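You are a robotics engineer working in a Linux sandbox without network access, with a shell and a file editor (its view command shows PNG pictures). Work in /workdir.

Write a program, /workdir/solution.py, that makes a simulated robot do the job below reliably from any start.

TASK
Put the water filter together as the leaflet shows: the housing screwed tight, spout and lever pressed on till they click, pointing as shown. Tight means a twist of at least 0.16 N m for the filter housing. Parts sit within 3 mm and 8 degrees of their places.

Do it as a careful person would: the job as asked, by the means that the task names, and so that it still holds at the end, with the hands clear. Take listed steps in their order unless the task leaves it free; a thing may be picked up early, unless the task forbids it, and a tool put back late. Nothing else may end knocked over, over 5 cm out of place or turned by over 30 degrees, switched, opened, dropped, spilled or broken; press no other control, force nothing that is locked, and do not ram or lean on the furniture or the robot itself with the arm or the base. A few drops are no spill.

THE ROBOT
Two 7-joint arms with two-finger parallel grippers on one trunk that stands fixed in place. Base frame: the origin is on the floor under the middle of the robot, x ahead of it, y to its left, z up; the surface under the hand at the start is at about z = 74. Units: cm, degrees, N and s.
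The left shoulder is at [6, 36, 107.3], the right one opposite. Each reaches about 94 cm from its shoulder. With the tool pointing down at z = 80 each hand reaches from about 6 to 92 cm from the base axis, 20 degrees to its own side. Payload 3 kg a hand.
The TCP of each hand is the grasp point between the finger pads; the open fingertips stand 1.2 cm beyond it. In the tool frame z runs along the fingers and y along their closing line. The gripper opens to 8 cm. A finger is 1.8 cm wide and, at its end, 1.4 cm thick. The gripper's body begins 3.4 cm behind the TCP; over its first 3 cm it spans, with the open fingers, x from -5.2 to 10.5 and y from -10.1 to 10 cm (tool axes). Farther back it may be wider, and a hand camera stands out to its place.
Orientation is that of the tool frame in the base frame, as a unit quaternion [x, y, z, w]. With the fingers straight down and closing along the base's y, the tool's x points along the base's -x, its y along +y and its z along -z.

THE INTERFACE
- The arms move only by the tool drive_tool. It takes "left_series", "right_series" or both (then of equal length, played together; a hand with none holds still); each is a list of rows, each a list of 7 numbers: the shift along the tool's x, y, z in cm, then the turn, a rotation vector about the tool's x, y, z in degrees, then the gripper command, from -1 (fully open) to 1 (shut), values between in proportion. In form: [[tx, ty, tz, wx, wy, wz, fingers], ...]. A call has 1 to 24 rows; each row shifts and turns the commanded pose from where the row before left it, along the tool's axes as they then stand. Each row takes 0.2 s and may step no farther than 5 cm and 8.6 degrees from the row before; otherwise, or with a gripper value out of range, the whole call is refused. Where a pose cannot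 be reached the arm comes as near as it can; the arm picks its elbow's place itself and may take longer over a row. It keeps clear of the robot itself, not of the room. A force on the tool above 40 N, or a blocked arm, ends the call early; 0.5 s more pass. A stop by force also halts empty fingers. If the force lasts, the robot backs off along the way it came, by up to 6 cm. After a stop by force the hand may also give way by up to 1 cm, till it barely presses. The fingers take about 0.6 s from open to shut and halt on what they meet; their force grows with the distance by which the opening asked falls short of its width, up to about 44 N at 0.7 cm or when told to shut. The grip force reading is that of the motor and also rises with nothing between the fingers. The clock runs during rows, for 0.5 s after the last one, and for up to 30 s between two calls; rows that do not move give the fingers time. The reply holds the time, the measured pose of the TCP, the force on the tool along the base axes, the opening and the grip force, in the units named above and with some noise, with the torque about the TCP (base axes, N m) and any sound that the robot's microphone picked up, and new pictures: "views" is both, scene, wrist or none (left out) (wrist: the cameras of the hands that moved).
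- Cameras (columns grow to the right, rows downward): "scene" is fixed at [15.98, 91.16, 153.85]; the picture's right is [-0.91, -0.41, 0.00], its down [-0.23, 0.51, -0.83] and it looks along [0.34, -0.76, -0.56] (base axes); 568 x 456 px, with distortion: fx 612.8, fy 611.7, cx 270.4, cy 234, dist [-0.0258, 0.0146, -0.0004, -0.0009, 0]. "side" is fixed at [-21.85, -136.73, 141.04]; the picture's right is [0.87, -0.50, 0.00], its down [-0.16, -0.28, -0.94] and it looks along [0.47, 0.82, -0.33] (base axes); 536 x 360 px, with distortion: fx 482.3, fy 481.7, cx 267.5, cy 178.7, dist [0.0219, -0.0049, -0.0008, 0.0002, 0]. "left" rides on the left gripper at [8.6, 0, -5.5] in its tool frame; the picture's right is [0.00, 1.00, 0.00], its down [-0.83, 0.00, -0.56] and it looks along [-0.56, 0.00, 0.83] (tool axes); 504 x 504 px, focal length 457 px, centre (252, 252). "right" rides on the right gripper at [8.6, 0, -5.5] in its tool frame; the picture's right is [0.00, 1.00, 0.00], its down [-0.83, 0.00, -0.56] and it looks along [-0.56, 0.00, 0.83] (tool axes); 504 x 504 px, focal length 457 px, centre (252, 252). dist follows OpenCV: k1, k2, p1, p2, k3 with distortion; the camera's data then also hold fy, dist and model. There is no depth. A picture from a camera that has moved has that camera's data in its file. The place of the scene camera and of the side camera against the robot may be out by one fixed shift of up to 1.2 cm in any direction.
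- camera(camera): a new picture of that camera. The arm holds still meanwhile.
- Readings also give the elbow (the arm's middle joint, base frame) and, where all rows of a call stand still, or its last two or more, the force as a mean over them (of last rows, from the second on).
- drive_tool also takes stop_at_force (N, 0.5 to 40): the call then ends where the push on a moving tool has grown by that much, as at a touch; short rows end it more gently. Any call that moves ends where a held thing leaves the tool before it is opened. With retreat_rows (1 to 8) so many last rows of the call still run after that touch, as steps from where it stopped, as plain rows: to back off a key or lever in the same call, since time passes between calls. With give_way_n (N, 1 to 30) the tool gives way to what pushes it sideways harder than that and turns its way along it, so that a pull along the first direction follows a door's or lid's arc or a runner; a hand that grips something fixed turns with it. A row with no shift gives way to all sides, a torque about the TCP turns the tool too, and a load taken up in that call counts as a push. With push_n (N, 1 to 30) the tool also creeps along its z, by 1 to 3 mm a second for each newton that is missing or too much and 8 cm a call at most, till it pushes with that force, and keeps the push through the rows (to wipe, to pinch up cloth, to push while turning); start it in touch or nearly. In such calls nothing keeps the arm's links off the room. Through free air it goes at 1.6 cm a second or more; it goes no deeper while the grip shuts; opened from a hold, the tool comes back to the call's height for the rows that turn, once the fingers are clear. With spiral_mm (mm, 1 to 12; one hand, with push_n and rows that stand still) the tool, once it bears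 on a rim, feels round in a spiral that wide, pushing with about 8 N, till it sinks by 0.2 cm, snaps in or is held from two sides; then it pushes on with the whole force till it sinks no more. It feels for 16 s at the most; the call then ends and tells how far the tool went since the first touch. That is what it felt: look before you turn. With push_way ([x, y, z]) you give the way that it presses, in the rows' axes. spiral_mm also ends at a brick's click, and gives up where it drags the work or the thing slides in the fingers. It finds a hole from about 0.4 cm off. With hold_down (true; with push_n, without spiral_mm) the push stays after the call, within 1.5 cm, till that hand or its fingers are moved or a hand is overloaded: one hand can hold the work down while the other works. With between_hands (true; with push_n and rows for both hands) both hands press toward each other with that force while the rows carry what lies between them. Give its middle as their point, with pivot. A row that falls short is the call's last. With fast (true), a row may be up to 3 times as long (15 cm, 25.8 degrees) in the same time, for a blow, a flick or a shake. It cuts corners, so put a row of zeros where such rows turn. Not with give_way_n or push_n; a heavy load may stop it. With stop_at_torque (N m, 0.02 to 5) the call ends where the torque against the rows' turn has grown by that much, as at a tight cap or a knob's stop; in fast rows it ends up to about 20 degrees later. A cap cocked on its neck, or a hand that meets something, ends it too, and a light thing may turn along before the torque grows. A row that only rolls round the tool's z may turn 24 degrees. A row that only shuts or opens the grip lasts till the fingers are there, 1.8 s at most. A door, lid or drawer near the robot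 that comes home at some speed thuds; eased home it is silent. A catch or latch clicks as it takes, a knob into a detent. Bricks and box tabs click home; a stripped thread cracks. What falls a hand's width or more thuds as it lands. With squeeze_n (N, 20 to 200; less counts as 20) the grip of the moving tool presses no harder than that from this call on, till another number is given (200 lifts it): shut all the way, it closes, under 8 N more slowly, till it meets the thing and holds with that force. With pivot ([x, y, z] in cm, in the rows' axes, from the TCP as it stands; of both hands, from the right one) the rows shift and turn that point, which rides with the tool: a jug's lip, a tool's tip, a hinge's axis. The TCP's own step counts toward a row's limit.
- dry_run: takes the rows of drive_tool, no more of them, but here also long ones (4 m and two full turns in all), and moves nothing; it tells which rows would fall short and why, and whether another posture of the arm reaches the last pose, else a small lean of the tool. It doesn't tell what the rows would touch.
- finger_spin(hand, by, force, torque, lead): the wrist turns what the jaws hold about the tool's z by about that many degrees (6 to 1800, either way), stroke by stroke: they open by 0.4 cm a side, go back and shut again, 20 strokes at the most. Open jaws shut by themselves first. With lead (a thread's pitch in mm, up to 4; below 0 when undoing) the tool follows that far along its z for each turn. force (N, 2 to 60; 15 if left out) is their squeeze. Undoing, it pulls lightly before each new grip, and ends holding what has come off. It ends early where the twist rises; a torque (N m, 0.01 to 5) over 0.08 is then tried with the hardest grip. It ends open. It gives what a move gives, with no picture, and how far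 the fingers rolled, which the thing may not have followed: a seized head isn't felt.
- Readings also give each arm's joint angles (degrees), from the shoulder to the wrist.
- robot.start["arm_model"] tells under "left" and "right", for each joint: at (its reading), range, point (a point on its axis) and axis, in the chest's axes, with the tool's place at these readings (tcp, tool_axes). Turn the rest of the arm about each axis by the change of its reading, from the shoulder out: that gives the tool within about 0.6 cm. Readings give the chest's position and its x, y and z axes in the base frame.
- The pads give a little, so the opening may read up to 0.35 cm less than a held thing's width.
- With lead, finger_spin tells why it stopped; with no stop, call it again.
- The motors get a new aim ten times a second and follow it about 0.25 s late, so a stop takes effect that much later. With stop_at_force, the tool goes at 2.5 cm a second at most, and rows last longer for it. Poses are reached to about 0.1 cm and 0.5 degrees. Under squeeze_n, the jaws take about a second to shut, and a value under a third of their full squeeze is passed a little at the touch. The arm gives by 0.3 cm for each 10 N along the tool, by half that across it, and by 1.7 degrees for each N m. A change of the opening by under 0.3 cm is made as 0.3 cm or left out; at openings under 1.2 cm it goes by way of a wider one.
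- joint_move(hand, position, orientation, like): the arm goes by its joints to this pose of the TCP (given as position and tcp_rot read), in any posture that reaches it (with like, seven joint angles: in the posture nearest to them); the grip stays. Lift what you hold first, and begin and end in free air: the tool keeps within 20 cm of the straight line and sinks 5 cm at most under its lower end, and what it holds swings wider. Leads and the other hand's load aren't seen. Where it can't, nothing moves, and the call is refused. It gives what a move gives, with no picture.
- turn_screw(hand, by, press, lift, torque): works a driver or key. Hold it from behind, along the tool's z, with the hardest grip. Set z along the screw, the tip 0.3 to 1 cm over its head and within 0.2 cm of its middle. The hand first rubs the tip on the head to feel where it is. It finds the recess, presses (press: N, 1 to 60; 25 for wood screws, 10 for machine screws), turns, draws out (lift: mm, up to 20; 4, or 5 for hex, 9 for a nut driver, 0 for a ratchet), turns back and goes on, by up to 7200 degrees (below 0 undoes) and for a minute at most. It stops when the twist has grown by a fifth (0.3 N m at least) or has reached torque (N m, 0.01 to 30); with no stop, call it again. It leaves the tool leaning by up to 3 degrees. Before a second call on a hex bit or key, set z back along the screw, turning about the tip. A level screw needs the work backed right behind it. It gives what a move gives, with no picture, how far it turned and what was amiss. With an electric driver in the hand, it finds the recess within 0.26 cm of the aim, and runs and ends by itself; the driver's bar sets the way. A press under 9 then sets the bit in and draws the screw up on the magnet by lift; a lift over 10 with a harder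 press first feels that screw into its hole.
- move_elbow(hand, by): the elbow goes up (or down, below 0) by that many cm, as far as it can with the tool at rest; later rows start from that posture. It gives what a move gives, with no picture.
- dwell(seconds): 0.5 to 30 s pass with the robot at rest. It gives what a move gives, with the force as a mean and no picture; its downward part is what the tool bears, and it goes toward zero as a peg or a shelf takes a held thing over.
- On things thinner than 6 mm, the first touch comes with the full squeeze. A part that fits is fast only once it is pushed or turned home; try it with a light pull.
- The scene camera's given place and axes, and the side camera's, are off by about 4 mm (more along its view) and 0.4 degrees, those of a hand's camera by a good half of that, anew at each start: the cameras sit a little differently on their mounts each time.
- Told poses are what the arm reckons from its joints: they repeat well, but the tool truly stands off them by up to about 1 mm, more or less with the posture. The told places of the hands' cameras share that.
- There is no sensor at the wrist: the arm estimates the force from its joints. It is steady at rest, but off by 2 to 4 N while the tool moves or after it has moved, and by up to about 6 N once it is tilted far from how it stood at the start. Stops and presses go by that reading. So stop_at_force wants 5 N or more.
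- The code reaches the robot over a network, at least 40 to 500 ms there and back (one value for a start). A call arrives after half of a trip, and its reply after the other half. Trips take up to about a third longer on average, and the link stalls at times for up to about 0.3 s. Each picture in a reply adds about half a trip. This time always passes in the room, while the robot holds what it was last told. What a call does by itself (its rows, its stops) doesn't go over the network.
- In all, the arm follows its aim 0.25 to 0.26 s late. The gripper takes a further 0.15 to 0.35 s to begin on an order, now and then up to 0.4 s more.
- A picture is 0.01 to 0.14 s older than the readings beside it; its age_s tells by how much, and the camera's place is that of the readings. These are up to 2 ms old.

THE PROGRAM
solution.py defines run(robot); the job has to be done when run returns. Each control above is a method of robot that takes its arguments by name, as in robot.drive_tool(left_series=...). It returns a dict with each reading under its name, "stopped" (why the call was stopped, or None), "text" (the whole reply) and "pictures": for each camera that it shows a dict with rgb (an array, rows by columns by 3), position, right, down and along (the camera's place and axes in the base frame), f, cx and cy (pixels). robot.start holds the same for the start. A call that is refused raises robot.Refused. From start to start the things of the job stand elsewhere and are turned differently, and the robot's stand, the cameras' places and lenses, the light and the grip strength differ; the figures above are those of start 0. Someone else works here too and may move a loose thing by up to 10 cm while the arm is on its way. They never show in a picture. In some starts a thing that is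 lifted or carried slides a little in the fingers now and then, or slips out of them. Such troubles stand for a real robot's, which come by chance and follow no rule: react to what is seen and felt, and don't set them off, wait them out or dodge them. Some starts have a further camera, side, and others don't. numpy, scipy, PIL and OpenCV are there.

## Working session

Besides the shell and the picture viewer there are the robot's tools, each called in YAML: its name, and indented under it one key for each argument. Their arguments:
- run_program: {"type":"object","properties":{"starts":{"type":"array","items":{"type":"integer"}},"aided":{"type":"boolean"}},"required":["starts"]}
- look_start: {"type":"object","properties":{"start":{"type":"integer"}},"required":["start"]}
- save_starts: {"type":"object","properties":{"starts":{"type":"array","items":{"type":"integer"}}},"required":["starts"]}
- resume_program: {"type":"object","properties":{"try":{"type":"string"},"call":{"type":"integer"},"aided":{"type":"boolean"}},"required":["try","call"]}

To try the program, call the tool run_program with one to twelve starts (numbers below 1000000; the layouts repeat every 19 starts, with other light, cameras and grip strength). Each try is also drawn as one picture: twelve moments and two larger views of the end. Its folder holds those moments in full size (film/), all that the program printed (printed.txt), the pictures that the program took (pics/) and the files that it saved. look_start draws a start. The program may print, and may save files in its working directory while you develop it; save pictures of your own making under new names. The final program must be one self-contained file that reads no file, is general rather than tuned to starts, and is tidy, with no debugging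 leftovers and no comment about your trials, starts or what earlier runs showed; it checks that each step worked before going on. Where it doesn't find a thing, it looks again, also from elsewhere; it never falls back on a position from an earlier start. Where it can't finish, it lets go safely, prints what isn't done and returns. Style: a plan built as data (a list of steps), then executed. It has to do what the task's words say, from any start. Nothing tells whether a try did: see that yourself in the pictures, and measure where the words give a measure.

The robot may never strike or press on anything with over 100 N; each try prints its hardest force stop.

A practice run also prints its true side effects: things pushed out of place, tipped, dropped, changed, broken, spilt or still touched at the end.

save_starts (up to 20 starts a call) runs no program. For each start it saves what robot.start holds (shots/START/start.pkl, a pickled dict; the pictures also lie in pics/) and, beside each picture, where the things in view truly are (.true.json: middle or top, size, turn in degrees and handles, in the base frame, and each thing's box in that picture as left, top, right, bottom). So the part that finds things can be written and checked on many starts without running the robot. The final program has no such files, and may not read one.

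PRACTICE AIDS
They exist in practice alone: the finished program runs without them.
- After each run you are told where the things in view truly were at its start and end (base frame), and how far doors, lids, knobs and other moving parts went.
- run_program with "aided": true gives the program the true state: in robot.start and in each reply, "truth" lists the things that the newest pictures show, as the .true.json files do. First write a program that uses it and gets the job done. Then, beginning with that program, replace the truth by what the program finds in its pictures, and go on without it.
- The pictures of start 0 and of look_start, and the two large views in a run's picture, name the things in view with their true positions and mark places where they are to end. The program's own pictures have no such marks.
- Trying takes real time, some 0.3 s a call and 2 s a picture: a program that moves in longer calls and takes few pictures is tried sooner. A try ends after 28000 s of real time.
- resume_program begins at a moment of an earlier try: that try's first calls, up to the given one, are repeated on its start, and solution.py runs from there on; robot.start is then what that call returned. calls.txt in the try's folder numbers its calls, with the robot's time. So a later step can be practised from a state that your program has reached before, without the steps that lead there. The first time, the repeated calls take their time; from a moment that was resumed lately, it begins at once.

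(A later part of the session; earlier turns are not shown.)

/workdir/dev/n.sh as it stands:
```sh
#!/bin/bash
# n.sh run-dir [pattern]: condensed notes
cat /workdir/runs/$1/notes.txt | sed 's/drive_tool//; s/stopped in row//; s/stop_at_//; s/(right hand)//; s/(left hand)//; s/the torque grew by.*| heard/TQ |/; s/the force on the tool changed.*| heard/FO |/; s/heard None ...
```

```bash
cd /workdir/dev; ./n.sh 054_start157 . 200 | awk '/TAKE spout/{f=1} /TAKE lever/{f=0} f' | grep -vE 'note (stand|lever)' | head -60; ./n.sh 054_start147 'TAKE|REFUSED|SET at' 120 | tail -12;  ./n.sh 054_start158 . 150 | awk '/TAKE stopper/{f=1} /SEAT/{f=0} f' | grep -E 'stopper'
```

```text
174  305.3 TAKE spout left tilt 0 worth 5.4
185  318.6   note spout [ 38.5  -23.36  81.08] h-81.5 l3.1 ERR [-0.1   0.14 -0.02] Y -81.0 tilt 3 sup 0.50 score 1.03
190  326.6   load spout [ 38.44 -23.09  83.4 ] h-81.7 l0.4 ERR [-0.06  0.11 -0.  ] Y -82.0 tilt 0 sup 1.12 w 0.89 inhand [ 0.01 -0.02  8.7 ]
190  326.6 SEAT
192  330.3   load spout [ 57.44 -12.31  89.24] h-82.5 l0.8 ERR [-0.06 -0.11 -0.36] Y -82.0 tilt 0 sup 1.28 w 0.89 inhand [-0.25 -0.01  9.07]
192  330.3   note base [55.39 -4.59 76.9 ] h-82.5 l0.0 ERR [-0.11  0.11  0.  ] Y -82.0 tilt 0 sup 0.53 score 0.94
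195  334.1   load spout [ 57.3  -12.03  85.01] h-82.5 l0.3 ERR [-0.   -0.13 -0.39] Y -82.0 tilt 1 sup 1.23 w 0.89 inhand [-0.24 -0.01  9.07]
195  334.1   note base [55.38 -4.57 76.9 ] h-82.3 l0.0 ERR [-0.12  0.13  0.  ] Y -82.0 tilt 0 sup 0.41 score 1.01
197  337.5    *  {'force': 6} |  8 : FO  z 87.25 F [1.0, 1.6, -0.9] T [-0.47, 0.37, 0.02] w 0.89 j7 -38.4 base [55.5, -4.7] -82.0 spout [ 7.5  1.8 10.4] y0 t1
198  339.3    *  {'force': 12} |  6 : FO  z 87.26 F [1.7, -0.6, 1.1] T [-0.06, 0.28, -0.17] w 0.89 j7 -38.5 base [55.5, -4.7] -82.0 spout [ 7.4  1.8 10.4] y0 t1
199  356.5   SLID spout [ 0.    0.27 -0.16] tilt 2 z 84.4 w 0.89
199  356.5    *  {'push_n': 8, 'spiral_mm': 3}  |  z 87.1 F [-2.9, 2.3, 9.4] T [-0.17, 0.36, -0.17] w 0.89 j7 -39.1 base [55.5, -4.7] -82.0 spout [ 7.4  2.3 10.4] y5 t2
199  356.5 TROUBLE in seat the spout does not go down to its seat
200  357.6 SEAT
202  359.0   load spout [ 57.27 -12.01  89.05] h-81.2 l0.4 ERR [-0.23 -0.21 -0.45] Y -75.0 tilt 1 sup 1.25 w 0.89 inhand [-0.16  0.02  9.07]
202  359.0   note base [55.39 -4.57 76.9 ] h-82.2 l0.0 ERR [-0.11  0.13  0.  ] Y -82.0 tilt 0 sup 0.52 score 1.04
205  362.6   load spout [ 57.34 -12.07  85.08] h-82.3 l0.5 ERR [-0.26 -0.17 -0.52] Y -76.0 tilt 1 sup 1.21 w 0.89 inhand [-0.14  0.04  9.07]
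205  362.6   note base [55.37 -4.59 76.9 ] h-82.3 l0.0 ERR [-0.13  0.11  0.  ] Y -82.0 tilt 0 sup 0.40 score 0.98
207  363.8   load spout [ 57.32 -12.06  85.07] h-82.4 l0.1 ERR [-0.28 -0.16 -0.53] Y -76.0 tilt 1 sup 1.21 w 0.89 inhand [-0.14  0.05  9.07]
207  363.8   note base [55.38 -4.56 76.9 ] h-82.4 l0.0 ERR [-0.12  0.14  0.  ] Y -82.0 tilt 0 sup 0.42 score 1.02
209  367.3    *  {'force': 6} |  9 : FO  z 87.12 F [0.1, 1.8, 0.1] T [-0.39, 0.34, -0.01] w 0.89 j7 -38.3 base [55.5, -4.7] -82.0 spout [ 7.3  2.  10.4] y6 t1
210  369.1    *  {'force': 12} |  5 : FO  z 87.1 F [1.1, -1.0, 1.7] T [-0.25, 0.29, -0.1] w 0.89 j7 -38.0 base [55.5, -4.7] -82.0 spout [ 7.3  1.9 10.4] y6 t2
211  386.3    *  {'push_n': 8, 'spiral_mm': 3}  |  z 86.94 F [2.7, -0.3, 5.8] T [-0.09, 0.27, -0.09] w 0.89 j7 -38.3 base [55.5, -4.7] -82.0 spout [ 7.4  2.1 10.3] y9 t4
211  386.3 TROUBLE in seat the spout does not go down to its seat
212  387.4 SET_DOWN
214  392.2   load spout [ 58.61 -11.19  89.07] h-41.3 l0.9 ERR [-0.09 -0.49 -0.53] Y -32.0 tilt 4 sup 0.85 w 0.89 inhand [-0.04  0.06  9.07]
214  392.2   note base [55.35 -4.58 76.9 ] h-82.2 l0.0 ERR [-0.15  0.12  0.  ] Y -82.0 tilt 0 sup 0.50 score 0.72
217  396.1   load spout [ 58.7  -11.14  85.28] h-41.7 l5.2 ERR [-0.2  -0.34 -0.32] Y -32.0 tilt 3 sup 1.13 w 0.89 inhand [0.61 0.11 8.59]
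217  396.1   note base [55.39 -4.62 76.9 ] h-82.3 l0.0 ERR [-0.11  0.08  0.  ] Y -82.0 tilt 0 sup 0.47 score 0.93
219  398.3   load spout [ 58.83 -11.29  85.  ] h-42.0 l0.2 ERR [-0.17 -0.39 -0.3 ] Y -32.0 tilt 2 sup 1.01 w 0.89 inhand [0.6  0.1  8.59]
219  398.3   note base [55.39 -4.62 76.9 ] h-82.3 l0.0 ERR [-0.11  0.08  0.  ] Y -82.0 tilt 0 sup 0.46 score 0.85
221  402.2   note spout [ 58.77 -11.25  82.97] h-42.4 l0.0 ERR [-0.23 -0.35 -2.33] Y -32.0 tilt 2 sup 0.46 score 0.85
223  404.9   SET at lean 0 base [55.5, -4.7] -82.0 spout [6.8 3.6 9.2] y49 t0
223  404.9 TAKE spout right tilt 0 worth 4.3
234  418.1   note spout [ 59.23 -11.05  82.96] h-30.7 l0.1 ERR [ 0.13  0.05 -0.24] Y -33.0 tilt 0 sup 0.62 score 1.06
238  426.1   SLID spout [ 0.04 -0.06 -0.27] tilt 1 z 85.5 w 0.89
239  426.1   load spout [ 59.3  -11.05  85.21] h-30.9 l0.5 ERR [ 0.1   0.05 -0.29] Y -34.0 tilt 1 sup 1.14 w 0.89 inhand [-0.11 -0.06  8.7 ]
239  426.1 SEAT
241  429.8   load spout [ 57.37 -12.11  89.46] h-81.9 l0.2 ERR [ 0.17 -0.11 -0.24] Y -85.0 tilt 1 sup 1.29 w 0.89 inhand [-0.12 -0.05  8.7 ]
241  429.8   note base [55.53 -4.72 76.9 ] h-82.1 l0.0 ERR [ 0.03 -0.02  0.  ] Y -82.0 tilt 0 sup 0.56 score 0.97
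244  433.7   load spout [ 57.5  -12.12  85.06] h-82.3 l0.5 ERR [ 0.1  -0.12 -0.24] Y -85.0 tilt 1 sup 1.29 w 0.89 inhand [-0.11 -0.04  8.7 ]
244  433.7   note base [55.48 -4.73 76.9 ] h-82.2 l0.0 ERR [-0.02 -0.03  0.  ] Y -82.0 tilt 0 sup 0.47 score 1.05
246  435.1   load spout [ 57.35 -12.19  85.05] h-82.2 l0.2 ERR [ 0.15 -0.09 -0.25] Y -85.0 tilt 1 sup 1.29 w 0.89 inhand [-0.1  -0.04  8.7 ]
246  435.1   note base [55.48 -4.73 76.9 ] h-82.3 l0.0 ERR [-0.02 -0.03  0.  ] Y -82.0 tilt 0 sup 0.45 score 1.01
248  438.4    *  {'force': 6} |  6 : FO  z 86.94 F [-0.4, -1.3, -0.3] T [0.02, 0.02, 0.0] w 0.89 j7 110.2 base [55.5, -4.7] -82.0 spout [ 7.6  1.7 10.3] y-3 t0
249  440.3 POINT_RIGHT
249  440.3   note spout [ 57.4  -12.19  83.22] h-82.3 l0.0 ERR [ 0.2  -0.09 -2.08] Y -85.0 tilt 1 sup 0.45 score 1.01
257  446.8 SEE_ON_BASE
257  446.8   note base [55.53 -4.71 76.9 ] h-82.3 l0.0 ERR [ 0.03 -0.01  0.  ] Y -82.0 tilt 0 sup 0.61 score 1.01
257  446.8   note spout [ 57.28 -12.28  83.03] h-85.5 l0.3 ERR [-0.02 -0.08 -0.17] Y -86.0 tilt 0 sup 0.60 score 1.02
257  446.8   seen True
261  453.2 CLICK
262  456.8    *  {'force': 26} |  15 : FO | snap z 85.97 F [-3.3, -1.2, 1.8] T [-0.05, 0.04, -0.02] w 0.89 j7 110.7 base [55.5, -4.7] -82.0 spout [7.7 1.7 9. ] y-1 t0
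263  457.6   note spout [ 57.45 -12.17  82.97] h-82.3 l0.0 ERR [ 0.15  0.03 -0.23] Y -86.0 tilt 0 sup 0.60 score 1.02
271  464.2 SEE_ON_BASE
271  464.2   note base [55.53 -4.71 76.9 ] h-82.1 l0.0 ERR [ 0.03 -0.01  0.  ] Y -82.0 tilt 0 sup 0.62 score 1.02
271  464.2   note spout [ 57.4  -12.26  82.86] h-83.0 l0.4 ERR [-0.   -0.06 -0.14] Y -83.0 tilt 0 sup 0.63 score 1.12
271  464.2   seen True
135  262.4 TAKE housing right tilt 0 worth 6.0
151  291.9 TAKE housing right tilt 55 worth 2.3
166  337.6   SET at lean 0 base [52.4, -8.3] -97.0 housing [19.4 -2.7  6.5] y74 t0
166  337.6 TAKE housing left tilt 0 worth 5.8
169  341.7 REFUSED joint_move it found no way there; nothing moved
173  345.9 TAKE housing right tilt 0 worth 5.7
226  457.0 TAKE spout left tilt 0 worth 4.6
229  462.0 REFUSED joint_move it found no way there; nothing moved
233  466.2 TAKE spout left tilt 0 worth 3.6
276  540.7 TAKE lever right tilt 0 worth 5.6
293  582.8   SET at lean 0 base [52.7, -8.3] -104.0 lever [-16.4  -0.9   0.9] y105 t0
299  593.2 TAKE lever left tilt 20 worth 3.0
 78  132.4 TAKE stopper left tilt 0 worth 4.9
 83  141.1   note stopper [ 44.45 -10.69  75.3 ] h-90.6 l0.1 ERR [-0.05  0.01 -0.  ] Y -49.0 tilt 0 sup 0.57 score 1.47
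 85  144.9   MOVED cartridge stopper [5.9 7.  0. ] to [50.4, -3.7, 75.3] tilt 0 dyaw 0.0 hand 9
 86  146.1 TROUBLE in take the fingers closed to 0.0 cm, not on the stopper
 94  157.7   note stopper [50.23 -3.51 75.3 ] h0.1 l0.0 ERR [-0.17  0.19 -0.  ] Y -49.0 tilt 0 sup 0.48 score 1.29
 94  157.7 TAKE stopper left tilt 0 worth 4.9
 99  168.6   note stopper [50.39 -3.69 75.3 ] h-90.1 l0.0 ERR [-0.01  0.01 -0.  ] Y -49.0 tilt 0 sup 0.26 score 1.01
104  175.3   load stopper [50.43 -3.75 77.46] h-89.9 l0.1 ERR [-0.07 -0.05 -0.04] Y -49.0 tilt 0 sup 1.55 w 1.65 inhand [-0.02  0.01  2.7 ]
```

```bash
cd /workdir/dev; wc -l src/*; cat build.sh; ls /workdir /workdir/dev | head -100
```

```text
  100 src/a_geometry.py
  192 src/b_solids.py
   78 src/c_chain.py
   70 src/d_parts.py
  157 src/e_vision.py
  202 src/f_find.py
  155 src/g_arm.py
  298 src/h_planning.py
  706 src/i_job.py
 1958 total
#!/bin/bash
# build.sh [final] | build.sh "drop,parts" "only,parts"
cd /workdir/dev; if [ "$1" = final ]; then cat src/*.py > ../solution.py; else cat src/*.py tail.py > ../solution.py
[ -n "$1" ] && echo "_DROP += '$1'.split(',')" >> ../solution.py
[ -n "$3" ] && echo "_TIP.update($3)" >> ../solution.py
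[ -n "$2" ] && echo "PLAN[:] = [s for s in PLAN if s.part in '$2'.split(',')]" >> ../solution.py; fi
python -c "import ast;ast.parse(open('/workdir/solution.py').read())"; wc -l ../solution.py
/workdir:
dev
pics
runs
shots
solution.py
start0

/workdir/dev:
all.py
build.sh
c1.py
close.pkl
col.py
drops.pkl
e1.py
e2.py
e28.py
e29.py
e3.py
e30.py
e31.py
e32.py
e33.py
e34.py
e35.py
e36.py
e37.py
e38.py
e40.py
e41.py
e42.py
e43.py
e44.py
e45.py
e46.py
ed.py
exp_head.py
final_044.py
g1.py
g2.py
g3.py
geo.py
head0.py
k1.py
k2.py
k3.py
k4.py
k5.py
k6.py
k7.py
k8.py
k9.py
leaf_all.png
lever_views.pkl
lib.py
list.py
list.txt
looks_spout.pkl
looks_spout1.pkl
m1.png
m2.png
mont.py
mountL1.npy
n.sh
o1.txt
o2.txt
old
p1.py
p1a.txt
p1a_new.txt
p1b.txt
p1b_new.txt
p2.py
probe.py
q1.py
q10.py
q2.py
q3.py
q4.py
q5.py
q6.py
q7.py
q8.py
q9.py
r1.py
r10.py
r11.py
r2.py
r3.py
r4.py
r5.py
r6.py
r7.py
r8.py
r9.py
rp.py
s1.py
s2.py
s3.py
```

```bash
cd /workdir/dev; cat src/i_job.py
```

```text
# ---------------------------------------------------------------- the plan

class Put(NamedTuple):
    """Putting one part in its place."""
    part: str
    seat: np.ndarray        # the part's pose in the frame of the base
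    grips: list
    equals: list            # turns after which the part is the same
    looks: tuple            # heights over the seat at which part and seat are compared; nothing touches above the last
    lower_to: float = 0.0   # height over the seat to which it is lowered
    short_by: float = 0.3   # how far above that it may come to a stop
    pushes: tuple = (6, 12)  # N with which it is lowered straight, before it feels round for the way in
    clicks: bool = False    # whether it is then pressed home, or let go
    centre_on: str = None   # a seated part whose top guides this one
    squeeze: float = 9.0    # how far the jaws are asked to shut beyond the part's width
    topples: tuple = ()     # turns in which a part that has fallen over is let go, to topple into a better pose
    sidesteps: tuple = ()   # shifts of the hand for more pictures of a part that shows badly in one

    @property
    def let_go_at(self):
        return 0.0 if self.clicks else self.lower_to

    def in_a_crowd(self):
        """The same step with the jaws opened less, and more turns of the hand to choose from."""
        yaws = (0, -5, 5) if KINDS[self.part].round else (0,)
        return self._replace(grips=[grip._replace(slack=0.9) for grip in self.grips],
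                             equals=[equal @ turn(Z, yaw) for equal in self.equals for yaw in yaws])

    def __str__(self):
        return f"press the {self.part} on till it clicks" if self.clicks else f"put the {self.part} on"


class Tighten(NamedTuple):
    """Screwing a part down by its knob, pressing on it so that the base does not turn along."""
    part: str
    seat: np.ndarray        # the part's pose in the frame of the base, before the first turn
    knob: Grip
    pitch: float            # cm a turn
    travel: float           # cm from where the thread takes to where the part bears
    push: float             # N
    twist: float            # N m

    @property
    def degrees(self):
        return 360 * self.travel / self.pitch

    def __str__(self):
        return f"screw the {self.part} tight"


SPINS = [turn(Z, spin) for spin in range(0, 360, 15)]


def either_way_up(height):
    return SPINS + [shift(z=height) @ UPSIDE_DOWN @ spin for spin in SPINS]


def spare_grips(shape, height, width, tilts, **more):
    """Grips for standing a part up or getting it out of a crowd."""
    return grips(shape, height, width, tilts=tilts, for_seating=False, **more)


def across_spout(height, tilts, axis=UPRIGHT, cost=1.0):
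    """Grips with the fingertips on the tube of a spout that lies on its side."""
    found = spare_grips(SPOUT, height, 0.9, tilts, spins=(90, 270), depth=0.85, cost=cost, axis=axis)
    return [grip._replace(back_out=2.5) for grip in found]


def along_lever(height, tilts, inward=0.0):
    """Grips from the tip of the lever's arm to the back of its hub, for turning it over."""
    return [grip for side in (1, -1)
            for grip in spare_grips(LEVER, height, 4.5, tilts, spins=(0, 180), depth=0.5, cost=1.0,
                                    axis=turn(Z, side * DROOP) @ shift(-side * inward, -1.0))]


def on_arch(bend):
    return shift(2.7, 0, 8.6) @ turn(Y, bend) @ shift(-2.7)


ASIDE = (-30, -15, 15, 30)
ON_THREAD = POST @ shift(z=3.4)

PLAN = [
    Put("seal", POST @ shift(z=2.6),
        grips(SEAL, 1.05, 2.6)
        + spare_grips(SEAL, 0.9, 2.6, (-47, 60, 90), depth=0.5)
        + spare_grips(SEAL, 1.2, 2.6, ASIDE),
        either_way_up(1.2), looks=(5.3, 3.7), lower_to=1.45, short_by=1.4, pushes=(6,), squeeze=0.35,
        topples=(turn(Y, 20),)),
    Put("cartridge", POST @ shift(z=3.8),
        grips(CARTRIDGE, 4.2, 3.4)
        + spare_grips(CARTRIDGE, 5.9, 3.4, (-45, -50))
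        + spare_grips(CARTRIDGE, 5.9, 3.4, (0, -70, -90) + ASIDE, cost=1.0),
        either_way_up(7.3), looks=(4.2, 2.5)),
    Put("sleeve", POST @ shift(z=2.6),
        grips(SLEEVE, 5.4, 5.0)
        + spare_grips(SLEEVE, 6.8, 5.0, (-45, -55))
        + spare_grips(SLEEVE, 7.2, 5.0, (0, -70, -90) + ASIDE, cost=1.0),
        either_way_up(8.4), looks=(10.8, 9.0), centre_on="cartridge"),
    Put("stopper", POST @ shift(z=10.1),
        grips(STOPPER, 2.4, 1.8)
        + spare_grips(STOPPER, 2.7, 1.8, ASIDE, cost=1.0)
        + spare_grips(STOPPER, 1.17, 4.8, (-95, 108, -140, 150), depth=0.5, cost=1.0),
        SPINS, looks=(3.6, 1.6), centre_on="cartridge", topples=(turn(Y, 62), turn(Y, 135))),
    Put("housing", ON_THREAD,
        grips(HOUSING, 12.2, 3.8)
        + spare_grips(HOUSING, 12.35, 3.8, (-45, -55, -65, -78, -90), depth=0.5)
        + spare_grips(HOUSING, 12.35, 3.8, (45, 55, 65), depth=0.5, cost=0.7)
        + spare_grips(HOUSING, 9.0, 7.0, (-55, -70), depth=0.8, cost=2.0)
        + spare_grips(HOUSING, 6.0, 7.0, (-90, 90), depth=0.8, cost=2.0),
        SPINS, looks=(11.2, 1.1)),
    Tighten("housing", ON_THREAD, first(grips(HOUSING, 12.4, 3.8)), pitch=0.3, travel=0.75, push=16, twist=0.3),
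    Put("spout", IN_SOCKET,
        grips(SPOUT, 8.4, 0.9, tilts=(0, -6, 6, -12, 12))
        + grips(SPOUT, 8.4, 0.9, spins=(-15, 15, 165, 195), tilts=(0, -12, 12), cost=2.0)
        + [grip for height in (4.3, 5.6, 7.0) for grip in across_spout(height, (-90, 62, 70, 78, 90))]
        + [grip for height in (4.3, 5.6) for grip in across_spout(height, (-55, -62), cost=2.5)]
        + [grip for bend in (0, 45, 90, 135, 180) for grip in across_spout(0, (-90, -70, 70, 90), on_arch(bend))],
        [UPRIGHT], looks=(4.0, 2.1), lower_to=0.25, clicks=True, sidesteps=(-3.0, 3.0)),
    Put("lever", STEM @ shift(z=3.15),
        grips(LEVER, 1.35, 2.5, spins=range(0, 360, 6), tilts=(-35, -30, -25, 0, 15, 20, 25, 30))
        + along_lever(1.25, (-47, 60))
        + along_lever(1.2, (-90, 90), inward=0.42)
        + along_lever(0.55, (-137, 150, 180), inward=0.35),
        [UPRIGHT], looks=(3.8, 1.6), lower_to=0.3, short_by=0.25, clicks=True,
        topples=tuple(turn(X, DROOP * (abs(tip) > 90)) @ turn(Y, tip) for tip in (20, -20, 106, -106))),
]

STATIONS = [[(34, 33, 20), (34, 6, 20), (52, 16, 14)],
            [(30, 18, 8), (44, 42, 10), (50, 4, 4), (54, 28, 8)]]
LIFT = 2.2
FOUND, STILL_THERE, SITS = 1.1, 0.85, 0.7
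MOST_ROUNDS, MOST_TROUBLES, MOST_STROKES = 36, 10, 30


def station(x, y, pitch, height=50.0):
    """The tool pose that holds the camera over a point of the table, pitched forward."""
    return shift(x, y, TABLE + height) @ turn(Y, -pitch) @ DOWN @ turn(Z, 90) @ inverse(CAMERA)


# ---------------------------------------------------------------- carrying it out

class Job:
    def __init__(self, robot):
        self.arms = {side: Arm(robot, side) for side in ("left", "right")}
        self.things, self.seated, self.unsure = {}, [], set(KINDS)
        self.top, self.leaflets, self.clutter = np.zeros(GROUND.shape[:2], bool), [], np.zeros((0, 3))
        self.sought, self.misses, self.shunned = set(), {}, []
        self.leg, self.turned, self.faults = None, 0.0, []

    # -- knowing where things are

    def others(self, *names):
        return [thing for name, thing in self.things.items() if name not in names]

    def room(self, *without, **margins):
        return Room(self.others(*without) + self.leaflets, self.clutter, self.shunned, **margins)

    def note(self, name, thing):
        """Record where a thing is. What is seated rides with the base."""
        if name == "base" and self.seated:
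            motion = thing.pose @ inverse(self.things["base"].pose)
            self.things.update({part: self.things[part].moved(motion) for part in self.seated})
        self.things[name] = thing
        self.unsure.discard(name)

    def note_miss(self, name):
        """Doubt that a thing is where it seemed to be. The second time, that place is ruled out."""
        self.unsure.add(name)
        here = around(self.things[name].middle, 3)
        self.misses[name] = self.misses.get(name, 0) + here
        if self.misses[name][here].max(initial=0) >= 2:
            del self.things[name]

    def views_from(self, arm, poses):
        """Pictures from those of the tool poses that the arm can get to."""
        views = []
        for pose in filter(arm.reaches, poses):
            with contextlib.suppress(Blocked):
                self.swing(self.use(arm), pose)
                views.append(arm.look())
                views[-1].in_front += [arm.held] if arm.load else []
        return views

    def survey(self, places):
        """Look over the whole table with both hands."""
        views = [view for side, sign in (("left", 1), ("right", -1))
                 for view in self.views_from(self.arms[side], [station(x, sign * y, pitch) for x, y, pitch in places])]
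        if not views:
            raise Trouble("no hand gets over the table")
        search = Search(views, [])
        self.top |= search.table_top()
        self.leaflets = self.leaflets or search.leaflets(self.top)
        search.account_for(*self.leaflets)
        self.recognise(search, self.top)
        self.clutter = search.clutter(self.top)

    def recognise(self, search, area):
        """Check the things that the views should show, and search the area for those that are missing."""
        loose, area = [name for name in KINDS if name not in self.seated], area & search.near_wood()
        for name in loose:
            thing = self.things.get(name)
            if thing is not None and search.shows(thing):
                score, seen = Search(search.views, self.others(name)).judge(thing)
                self.unsure.add(name)
                if score > FOUND:
                    self.note(name, seen)
        search.account_for(*self.others(*self.unsure))
        for name in [name for name in loose if name in self.unsure]:
            score, thing = 0.0, None
            if name == "spout" and "stand" not in self.unsure:
                in_stand = Thing(SPOUT, self.things["stand"].pose @ IN_STAND)
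                self.things.setdefault(name, in_stand)
                score, thing = search.judge(in_stand)
            if score < STILL_THERE:
                score, thing = search.find(KINDS[name], area & (self.misses.get(name, 0) < 2))
                if score < FOUND:
                    continue
            self.note(name, thing)
            search.account_for(thing)

    def look_near(self, name):
        """Look from above round the place where the thing was last."""
        x, y, _ = self.things[name].middle
        arm = self.arms["left" if y > 0 else "right"]
        views = self.views_from(arm, [station(np.clip(x - 14, 30, 54), y + side, 16, 44) for side in (-7, 7)])
        if views:
            self.recognise(Search(views, self.leaflets), self.top & around((x, y, TABLE), 25))

    def look_for(self, name):
        """Look where the thing was last, then over the whole table, then from other places."""
        self.sought.add(name)
        if name in self.things:
            self.look_near(name)
        for places in STATIONS:
            if name in self.unsure:
                self.survey(places)
        if name in self.unsure:
            self.misses.pop(name, None)
            raise Trouble(f"the {name} is not to be seen")

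    # -- getting about

    @property
    def holder(self):
        return next((arm for arm in self.arms.values() if arm.load), None)

    def use(self, arm):
        """Get the other arm out of this one's way."""
        for other in self.arms.values():
            if other is not arm and distance(other.aim, other.park) > 3:
                self.swing(other, other.park)
        return arm

    def swing(self, arm, goal):
        """Go to the goal by the joints, high above everything."""
        if not self.top.any() and arm.aim[2, 3] < CRUISE + 9:
            arm.line(at_level(arm.aim, CRUISE + 10))
        up, down, joints = way_by_joints(arm, goal, self.room())
        arm.follow(up)
        arm.jump(down[0], joints)
        arm.follow(down[1:])

    def carry_to(self, arm, place):
        """Bring what the arm holds to the place, low over the table if it can be."""
        goal = place @ inverse(arm.load.pose)
        path = way_by_rows(self.use(arm), goal, self.room(headroom=arm.slide_room))
        if path is None:
            self.swing(arm, goal)
        else:
            arm.follow(path)

    def stops(self, step, here):
        """Poses in which a part can be let go on its way: the most upright first, then those near and clear."""
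        kind, leaning = KINDS[step.part], lean(here.pose)
        tips = [tip for tip in kind.tips if tip is UPRIGHT
                or (abs(lean(tip) - leaning) < 30 if kind.round else tip[2, :3] @ here.pose[2, :3] > 0.5)]
        tips = sorted(tips + [tip for tip in step.topples if lean(tip) < leaning - 20], key=lean)
        in_socket = range(-120, 141, 20) if step.part == "spout" else ()
        stops = [self.things["base"].pose @ IN_SOCKET @ turn(Z, yaw) for yaw in in_socket]
        inland = cv2.distanceTransform(self.top.astype(np.uint8), cv2.DIST_L2, 3) * CELL > 8
        spots = GROUND[::8, ::8][inland[::8, ::8]]
        hemmed_in = np.maximum(14 - level_gaps(spots, self.clutter), 0)
        spots = spots[np.argsort(np.linalg.norm(spots - here.middle, axis=1) + 2 * hemmed_in)]
        free = level_gaps(spots, np.vstack([self.room(step.part).points, self.clutter]))
        for tip in tips:
            rest = resting(kind.shape, tip)[0]
            roomy = spots[free > np.abs(carry(rest, kind.shape.hull)[:, :2]).max() + 3.5]
            yaws = [0] if kind.round and tip is UPRIGHT else range(0, 360, 60)
            stops += [frame(spot) @ turn(Z, yaw) @ rest for spot in roomy[:48 // len(yaws)] for yaw in yaws]
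        return stops

    # -- taking a part

    def close_views(self, step, arm):
        """Pictures from where the empty hand is, and from those of the part's sidesteps that it has room for."""
        views, middle = [arm.look()], arm.aim
        for pose in [middle @ shift(y=side) for side in step.sidesteps]:
            if is_clear([pose], arm.bodies, self.room(), 1.0).all() and arm.chain.follow([pose], arm.joints)[1] > 2:
                arm.line(pose, stride=2.0)
                views.append(arm.look())
        if len(views) > 1:
            arm.line(middle, stride=2.0)
        return views

    def see_closely(self, name, views, pose):
        """The part in close views, or None. One that had to be searched for may lie otherwise than it seemed."""
        kind, search, sought = KINDS[name], Search(views, self.others(name)), name in self.sought
        score, thing = search.judge(Thing(kind.shape, pose), np.array([0.3, 0.3, 0.02, 0.2, 0.2, 3.0]))
        if name == "lever":
            score, thing = search.judge_turn(thing, range(0, 360, 8))
        if not kind.round:
            score, thing = search.judge_turn(thing)
< truncated lines 316-393 >
...d the base in close views."""
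        thing, support = fit(self.things["base"], views, self.others("base") + list(in_front),
                             np.array([doubt, doubt, 0, 0, 0, 5 * doubt]))
        if support < 0.3:
            self.unsure.add("base")
            raise Trouble("the base is not where it was")
        self.note("base", thing)

    def tool_for(self, step, arm, place):
        """The tool pose that puts the held part at the place, with no needless turn of a round one."""
        if KINDS[step.part].round:
            place = place @ turn(Z, -heading(inverse(arm.held.pose) @ place))
        return place @ inverse(arm.load.pose)

    def release(self, step, arm, place):
        """Let go of the part, which then rests at the place, and leave it: backward if it overhangs a finger."""
        self.note(step.part, Thing(KINDS[step.part].shape, place))
        arm.let_go()
        if arm.grip.back_out:
            arm.line(arm.aim @ shift(z=-arm.grip.back_out), stride=1.0)
        arm.line(raised(arm.aim, LOOK_FROM), stride=1.5)

    def set_down(self, step, leg):
        """Rest the part at a stop and let go of it."""
        arm = leg.arm
        if step.part == "spout" and lean(leg.end) < 10:
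            self.insert(step._replace(seat=inverse(self.things["base"].pose) @ leg.end, short_by=0.8), leg)
        else:
            self.carry_to(arm, raised(leg.end, 2.0))
            self.see_load(arm, arm.look())
            tool = self.tool_for(step, arm, leg.end)
            arm.line(raised(tool, 1.2))
            arm.feel_to(raised(tool, -0.3), 5, 0.12)
        self.release(step, arm, leg.end)
        if step.topples:
            self.unsure.add(step.part)

    def compare(self, step, arm, doubt):
        """See the held part and its seat in one picture. Gives the part's pose in the frame of the seat."""
        view = arm.look()
        self.see_load(arm, view)
        self.see_base([view], doubt, arm.held)
        return inverse(self.seat_of(step)) @ arm.held.pose

    def line_up(self, step, arm):
        """Compare part and seat in pictures from lower and lower, till the part is right above it."""
        self.compare(step, arm, 0.35)
        for height in step.looks[-1:] * 3:
            tool = raised(self.tool_for(step, arm, self.seat_of(step)), height)
            arm.line(at_level(tool, max(tool[2, 3], arm.aim[2, 3] - 0.5)))
            if arm.aim[2, 3] > tool[2, 3] + 0.05 and arm.feel_to(tool, 6, 0.25) > 0.3:
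                raise Trouble(f"the {step.part} met something above its seat")
            miss = self.compare(step, arm, 0.12)
            if np.linalg.norm(miss[:2, 3]) < 0.1 and lean(arm.held.pose) < 1.0:
                return

    def insert(self, step, leg):
        """Carry the part over its seat, line it up and lower it, feeling for the way in if it meets a rim."""
        arm = leg.arm
        self.carry_to(arm, raised(leg.end, step.looks[0] - step.let_go_at + arm.slide_room))
        self.line_up(step, arm)
        tool = self.tool_for(step, arm, self.seat_of(step))
        arm.line(raised(tool, step.looks[-1] - 0.1))
        goal = raised(tool, step.lower_to)
        if all(arm.feel_to(goal, force, 0.15) > min(step.short_by, 0.3) for force in step.pushes):
            arm.feel_for_hole()
        if arm.pose[2, 3] > goal[2, 3] + step.short_by:
            raise Trouble(f"the {step.part} does not go down to its seat")

    def point_right(self, step, arm):
        """Let go of the part, which stands loose on its seat, to see which way it points; then turn it as need be."""
        self.release(step, arm, raised(self.seat_of(step), step.lower_to))
        if not self.see_on_base(step.part, self.close_views(step, arm), 0.35):
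            self.unsure.add(step.part)
            raise Trouble(f"the {step.part} does not stand on its seat")
        seat = raised(self.seat_of(step), step.lower_to)
        off = heading(inverse(seat) @ self.things[step.part].pose)
        tool = seat @ turn(Z, off) @ arm.grip.tool
        arm.line(raised(tool, 2.5))
        if arm.feel_to(tool, 8, 0.25) > 0.3:
            raise Trouble(f"the hand met something on its way to the {step.part}")
        arm.close_on(step.part)
        if abs(off) > 1.5:
            arm.follow(between(arm.aim, seat @ arm.grip.tool, swing=2.0))

    def click(self, arm):
        """Press the part till it is heard to snap in."""
        for force in (26, 34):
            if not arm.clicked:
                arm.play([raised(arm.aim, -0.08 * k) for k in range(1, 25)], stop_at_force=force)
                arm.ease_off()

    def press_home(self, step, arm):
        """Point the part and press it in, with a new grip if it does not click."""
        for _ in range(3):
            if not arm.clicked:
                self.point_right(step, arm)
                self.click(arm)
        if not arm.clicked:
            raise Trouble(f"the {step.part} does not click")

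    def seat(self, step, leg):
        """Put the part on its seat, let go and look whether it sits there."""
        arm, name = leg.arm, step.part
        arm.clicked = False
        self.insert(step, leg)
        if step.clicks:
            self.press_home(step, arm)
        self.release(step, arm, self.seat_of(step))
        self.seated.append(name)
        seen = self.see_on_base(name, self.close_views(step, arm), 0.35)
        off = abs(heading(inverse(self.seat_of(step)) @ self.things[name].pose))
        if step.clicks and seen and off > 8:
            self.faults.append(f"the {name} points {off:.0f} degrees off")
        if not step.clicks and not seen:
            self.rule_out_elsewhere(name)

    def see_on_base(self, name, views, doubt):
        """Find the base, and the part on it, in close views. False if the part does not show clearly."""
        on_base = inverse(self.things["base"].pose) @ self.things[name].pose
        self.see_base(views, doubt)
        search, thing = Search(views, []), Thing(KINDS[name].shape, self.things["base"].pose @ on_base)
        score, thing = search.judge(thing, np.array([0.08, 0.08, 0.15, 0.5, 0.5, 3.0]))
        if not KINDS[name].round:
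            score, thing = search.judge_turn(thing)
        if score > SITS:
            self.note(name, thing)
        return score > SITS

    def rule_out_elsewhere(self, name):
        """A part that went on by feel but does not show clearly counts as seated if it lies nowhere around."""
        on_base = inverse(self.things["base"].pose) @ self.things[name].pose
        self.seated.remove(name)
        self.unsure.add(name)
        self.look_near(name)
        seat = self.things["base"].pose @ on_base
        if name not in self.unsure and distance(self.things[name].pose, seat) > 3:
            raise Trouble(f"the {name} has come off its seat")
        self.note(name, Thing(KINDS[name].shape, seat))
        self.seated.append(name)

    def next_leg(self, step):
        """Plan with room to spare if there is any, else with less."""
        here = self.holder.held if self.holder else self.things[step.part]
        seat, stops = raised(self.seat_of(step), step.let_go_at), self.stops(step, here)
        for way, leeway in ((step, 0.0), (step.in_a_crowd(), 0.1), (step.in_a_crowd(), 0.7)):
            leg = plan_leg(list(self.arms.values()), way, here.pose, seat, stops, self.room(step.part, leeway=leeway))
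            if leg:
                return leg
        if not self.holder:
            self.note_miss(step.part)
        self.survey(STATIONS[0])
        raise Trouble(f"no hand can bring the {step.part} to its seat")

    def shun(self, leg, place):
        self.shunned.append((leg.arm, place @ leg.grip.tool))

    def put(self, step):
        """Do what the part needs next: look for it, take it, or put it down. True once it is seated.

        A move that fails stays shunned, and so does a grip that was meant for the seat but had to be given up.
        """
        missing = self.unsure & {"base", step.part}
        if missing:
            self.look_for(min(missing))
        elif step.part not in self.seated:
            last, self.leg = self.leg, self.next_leg(step)
            if self.holder and last.to_seat and not self.leg.to_seat:
                self.shun(last, last.start)
            self.shun(self.leg, self.leg.end if self.holder else self.leg.start)
            (self.take if not self.holder else self.seat if self.leg.to_seat else self.set_down)(step, self.leg)
            self.shunned.pop()
        return step.part in self.seated

    # -- screwing

    def screwed(self, step):
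        """The pose of the part as far as it is screwed down."""
        return raised(self.things["base"].pose @ step.seat, -min(step.pitch * self.turned / 360, step.travel))

    def knob_of(self, step, arm):
        """The tool pose on the knob, with the wrist as it stands."""
        tool = self.screwed(step) @ step.knob.tool
        return tool @ turn(Z, heading(inverse(tool) @ arm.aim))

    def go_to_knob(self, step):
        """Bring the hand that is best placed over the knob, unless one is there already. Gives its arm."""
        arm = min(self.arms.values(), key=lambda arm: distance(arm.aim, self.screwed(step)))
        if distance(arm.aim, raised(self.knob_of(step, arm), LOOK_FROM)) > 3:
            reach = Reach(list(self.arms.values()), self.screwed(step), SPINS, [step.knob], self.room(step.part))
            leg = best_leg(reach, reach, [step.knob])
            if not leg:
                raise Trouble(f"no hand can reach the knob of the {step.part}")
            arm = self.use(leg.arm)
            self.swing(arm, raised(leg.start @ step.knob.tool, LOOK_FROM))
            self.see_base([arm.look()], 0.35)
        arm.grip = step.knob
        arm.let_go()
        return arm

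    def grip_anew(self, step, arm):
        """Turn the open hand back, clear of the part, as far as is needed and the wrist goes; then grip the knob."""
        arm.line(raised(self.knob_of(step, arm), 0.5))
        needed = max(step.degrees - self.turned, 0) + 80 - arm.roll_room(1)
        arm.roll(-max(min(needed, arm.roll_room(-1) - 12), 0), 22)
        arm.line(self.knob_of(step, arm))
        arm.close_on(step.part)

    def stroke(self, step, arm, firm):
        """Turn the knob while pressing on it: fast while it runs free, then slowly. True if the twist stopped it."""
        to_go, before, room = step.degrees - self.turned, arm.pose, arm.roll_room(1)
        degrees, rate = (20, 2) if firm else (min(to_go - 50, 200), 10) if to_go > 60 else (max(to_go, 0) + 20, 4)
        stopped = arm.roll(min(degrees, room - 8), rate, wait=4, push_n=step.push, stop_at_torque=step.twist)
        by_wrist = room - arm.roll_room(1)
        self.turned += by_wrist - wrap(by_wrist + spin_between(before, arm.pose))
        return "torque" in str(stopped)

    def tighten(self, step):
        """Turn the part till it is down and two strokes in a row meet the twist.

        Strokes near the end start from a new grip, as a hand that also pulls sideways would turn the base along.
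        """
        if "base" in self.unsure:
            self.look_for("base")
        arm, firm = self.go_to_knob(step), 0
        self.grip_anew(step, arm)
        for _ in range(MOST_STROKES):
            firm = firm + 1 if self.stroke(step, arm, firm) else 0
            if firm == 2 or self.turned > step.degrees + 400:
                break
            if arm.roll_room(1) < 30 or (not firm and self.turned >= step.degrees - 60):
                arm.play([raised(arm.aim, 0.05 * step.push * (not firm))])
                arm.let_go()
                arm.aim = arm.pose
                self.grip_anew(step, arm)
        if firm < 2:
            raise Trouble(f"the {step.part} does not get tight")
        if self.turned < step.degrees - 100:
            back = min(90, arm.roll_room(-1) - 8)
            arm.roll(-back, 6, wait=4, push_n=step.push)
            self.turned -= back
            raise Trouble(f"the {step.part} binds before it is down")
        self.release(step, arm, raised(self.things["base"].pose @ step.seat, -step.travel))
        self.see_on_base(step.part, [arm.look()], 0.5)
        return True

    # -- going through the plan

    def back_off(self):
        """Take the hands up and away from whatever they touch."""
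        for arm in self.arms.values():
            if arm.aim[2, 3] < CRUISE:
                if arm.grip and not arm.load:
                    arm.let_go()
                arm.line(raised(arm.aim, 4), stride=1.5)

    def note_drop(self, step):
        arm = self.holder
        self.things[step.part], arm.load = Thing(KINDS[step.part].shape, arm.held.pose), None
        self.unsure.add(step.part)

    def do(self, step):
        """Work at the step till it is done. After a trouble, back off and go on from what is seen then."""
        work, troubles, shaken = self.put if isinstance(step, Put) else self.tighten, [], False
        for _ in range(MOST_ROUNDS):
            try:
                if shaken:
                    shaken = False
                    self.back_off()
                if work(step):
                    return
            except Trouble as trouble:
                if isinstance(trouble, Dropped):
                    self.note_drop(step)
                print(f"Setback while trying to {step}: {trouble}")
                troubles, shaken = troubles + [trouble], True
                if len(troubles) == MOST_TROUBLES:
                    break
        raise Trouble(troubles[-1] if troubles else "it makes no headway")

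    def put_away(self, step):
        """Rest what a hand still holds on the table, or else on whatever is under it."""
        arm = self.holder
        here = [arm.grip._replace(tool=inverse(arm.load.pose))]
        for stop in self.stops(step, arm.held):
            leg = best_leg(Hold(arm), Reach([arm], stop, step.equals, here, self.room()), here)
            if leg:
                return self.set_down(step, leg)
        arm.feel_to(raised(arm.aim, TABLE - lowest(arm.aim, arm.bodies)[0]), 6)
        return self.release(step, arm, arm.held.pose)

    def wind_up(self, step):
        """Leave the hands empty and clear of the work, as far as that can be done."""
        chores = [self.back_off, lambda: self.holder and self.put_away(step)]
        for chore in chores + [functools.partial(self.use, arm) for arm in self.arms.values()]:
            try:
                chore()
            except Dropped:
                self.note_drop(step)
            except Trouble as trouble:
                self.faults.append(str(trouble))


def run(robot):
    job = Job(robot)
    for number, step in enumerate(PLAN):
        try:
            job.do(step)
        except Trouble as trouble:
            job.faults += [f"{step}: {trouble}"] + [str(later) for later in PLAN[number + 1:]]
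            break
    job.wind_up(step)
    for fault in job.faults:
        print("Not done:", fault)
```

```bash
cd /workdir/dev; sed -n 310,398p src/i_job.py
```

```text
        kind, search, sought = KINDS[name], Search(views, self.others(name)), name in self.sought
        score, thing = search.judge(Thing(kind.shape, pose), np.array([0.3, 0.3, 0.02, 0.2, 0.2, 3.0]))
        if name == "lever":
            score, thing = search.judge_turn(thing, range(0, 360, 8))
        if not kind.round:
            score, thing = search.judge_turn(thing)
        if sought:
            score, thing = max([(score, thing), search.find(kind, around(thing.middle, 4))], key=first)
        if score < STILL_THERE - 0.15 * sought:
            return None
        return right_way_up(thing, views[0]) if sought and name == "lever" else thing

    def take(self, step, leg):
        """Go to the part and look at it from close by. If it lies as planned for, grip it and lift it a little."""
        arm, name, grip = self.use(leg.arm), step.part, leg.grip
        self.unsure.add(name)
        self.swing(arm, raised(leg.start @ grip.tool, LOOK_FROM))
        arm.grip = grip
        arm.let_go()
        thing = self.see_closely(name, self.close_views(step, arm), leg.start)
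        if thing is None:
            self.note_miss(name)
            raise Trouble(f"the {name} is not where it was")
        thing = Thing(thing.shape, min(thing.pose @ step.equals, key=functools.partial(angle, leg.start)))
        self.note(name, thing)
        if angle(thing.pose, leg.start) > 15 or distance(thing.pose, leg.start) > 2:
            return
        self.unsure.add(name)
        tool = thing.pose @ grip.tool
        tool = raised(tool, max(TABLE + 0.12 - lowest(tool, hand(arm.width))[0], 0))
        arm.line(raised(tool, LOOK_FROM - 2.5))
        if arm.feel_to(tool, 8, 0.25) > (0.3 if grip.for_seating else 0.55):
            raise Trouble(f"the hand met something on its way to the {name}")
        arm.close_on(name, step.squeeze)
        self.unsure.remove(name)
        del self.things[name]
        load = Thing(rubber_seal(arm.width + 0.04) if name == "seal" else thing.shape, inverse(arm.aim) @ thing.pose)
        arm.load = load.moved(shift(y=-carry(load.pose, carry(grip.tool, PAD_MIDDLE * Z))[1]))
        if name == "spout" and lean(thing.pose) < 10:
            self.draw_out(step, arm)
        else:
            arm.line(raised(arm.aim, LIFT), stride=0.75)
            self.see_load(arm, arm.look())

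    def draw_out(self, step, arm):
        """Set the spout upright in its hole, so that it does not jam, and see that the stand stays behind."""
        peg = carry(arm.held.pose, 0.7 * Z)
        upright = frame(peg - 0.7 * Z) @ turn(Z, heading(arm.held.pose)) @ inverse(arm.load.pose)
        arm.follow(between(arm.aim, upright, swing=1.0) + between(upright, raised(upright, LIFT), stride=0.4))
        view = arm.look()
        self.see_load(arm, view)
        if "stand" not in self.unsure and distance(self.things["stand"].pose, upright) < 4:
            search = Search([view], self.others("stand") + [arm.held])
            stays, comes = [search.judge(self.things["stand"].moved(shift(z=z))) for z in (0, LIFT)]
            if comes[0] > stays[0]:
                arm.feel_to(upright, 6)
                self.release(step, arm, arm.held.pose)
                raise Trouble("the stand came up with the spout")
            self.note("stand", stays[1])

    def see_load(self, arm, view):
        """Find how the part sits in the fingers now: as before, or slid or swung in them."""
        hinge, search = arm.aim @ shift(z=PAD_MIDDLE), Search([view], self.others())
        score, kept = search.judge(arm.held, np.array([0.06, 0.02, 0.01, 0.5, 0.7, 1.5]), hinge)
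        loose = np.array([0.25, 0.03, 0.3, 0.6, 5.0, 2.0])
        guesses = [arm.held.moved(shift(z=-drop)) for drop in (0, 0.8, 1.6, 2.4, 3.2)]
        better, slid = max([search.judge(guess, loose, hinge) for guess in guesses], key=first)
        pinched = Thing(Fingers(arm.width), arm.aim).gap(slid.skin).min() < 0.2
        if pinched and better > max(score + (0.08 if distance(slid.pose, kept.pose) > 0.25 else 0.18), STILL_THERE):
            score, kept = better, slid
        arm.load = kept.moved(inverse(arm.aim))
        return score

    # -- putting it down

    def seat_of(self, step):
        seat = self.things["base"].pose @ step.seat
        if step.centre_on:
            guide = self.things[step.centre_on]
            seat[:2, 3] = carry(guide.pose, guide.shape.hull[:, 2].max() * Z)[:2]
        return seat

    def see_base(self, views, doubt, *in_front):
        """Find the base in close views."""
        thing, support = fit(self.things["base"], views, self.others("base") + list(in_front),
                             np.array([doubt, doubt, 0, 0, 0, 5 * doubt]))
        if support < 0.3:
            self.unsure.add("base")
            raise Trouble("the base is not where it was")
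```

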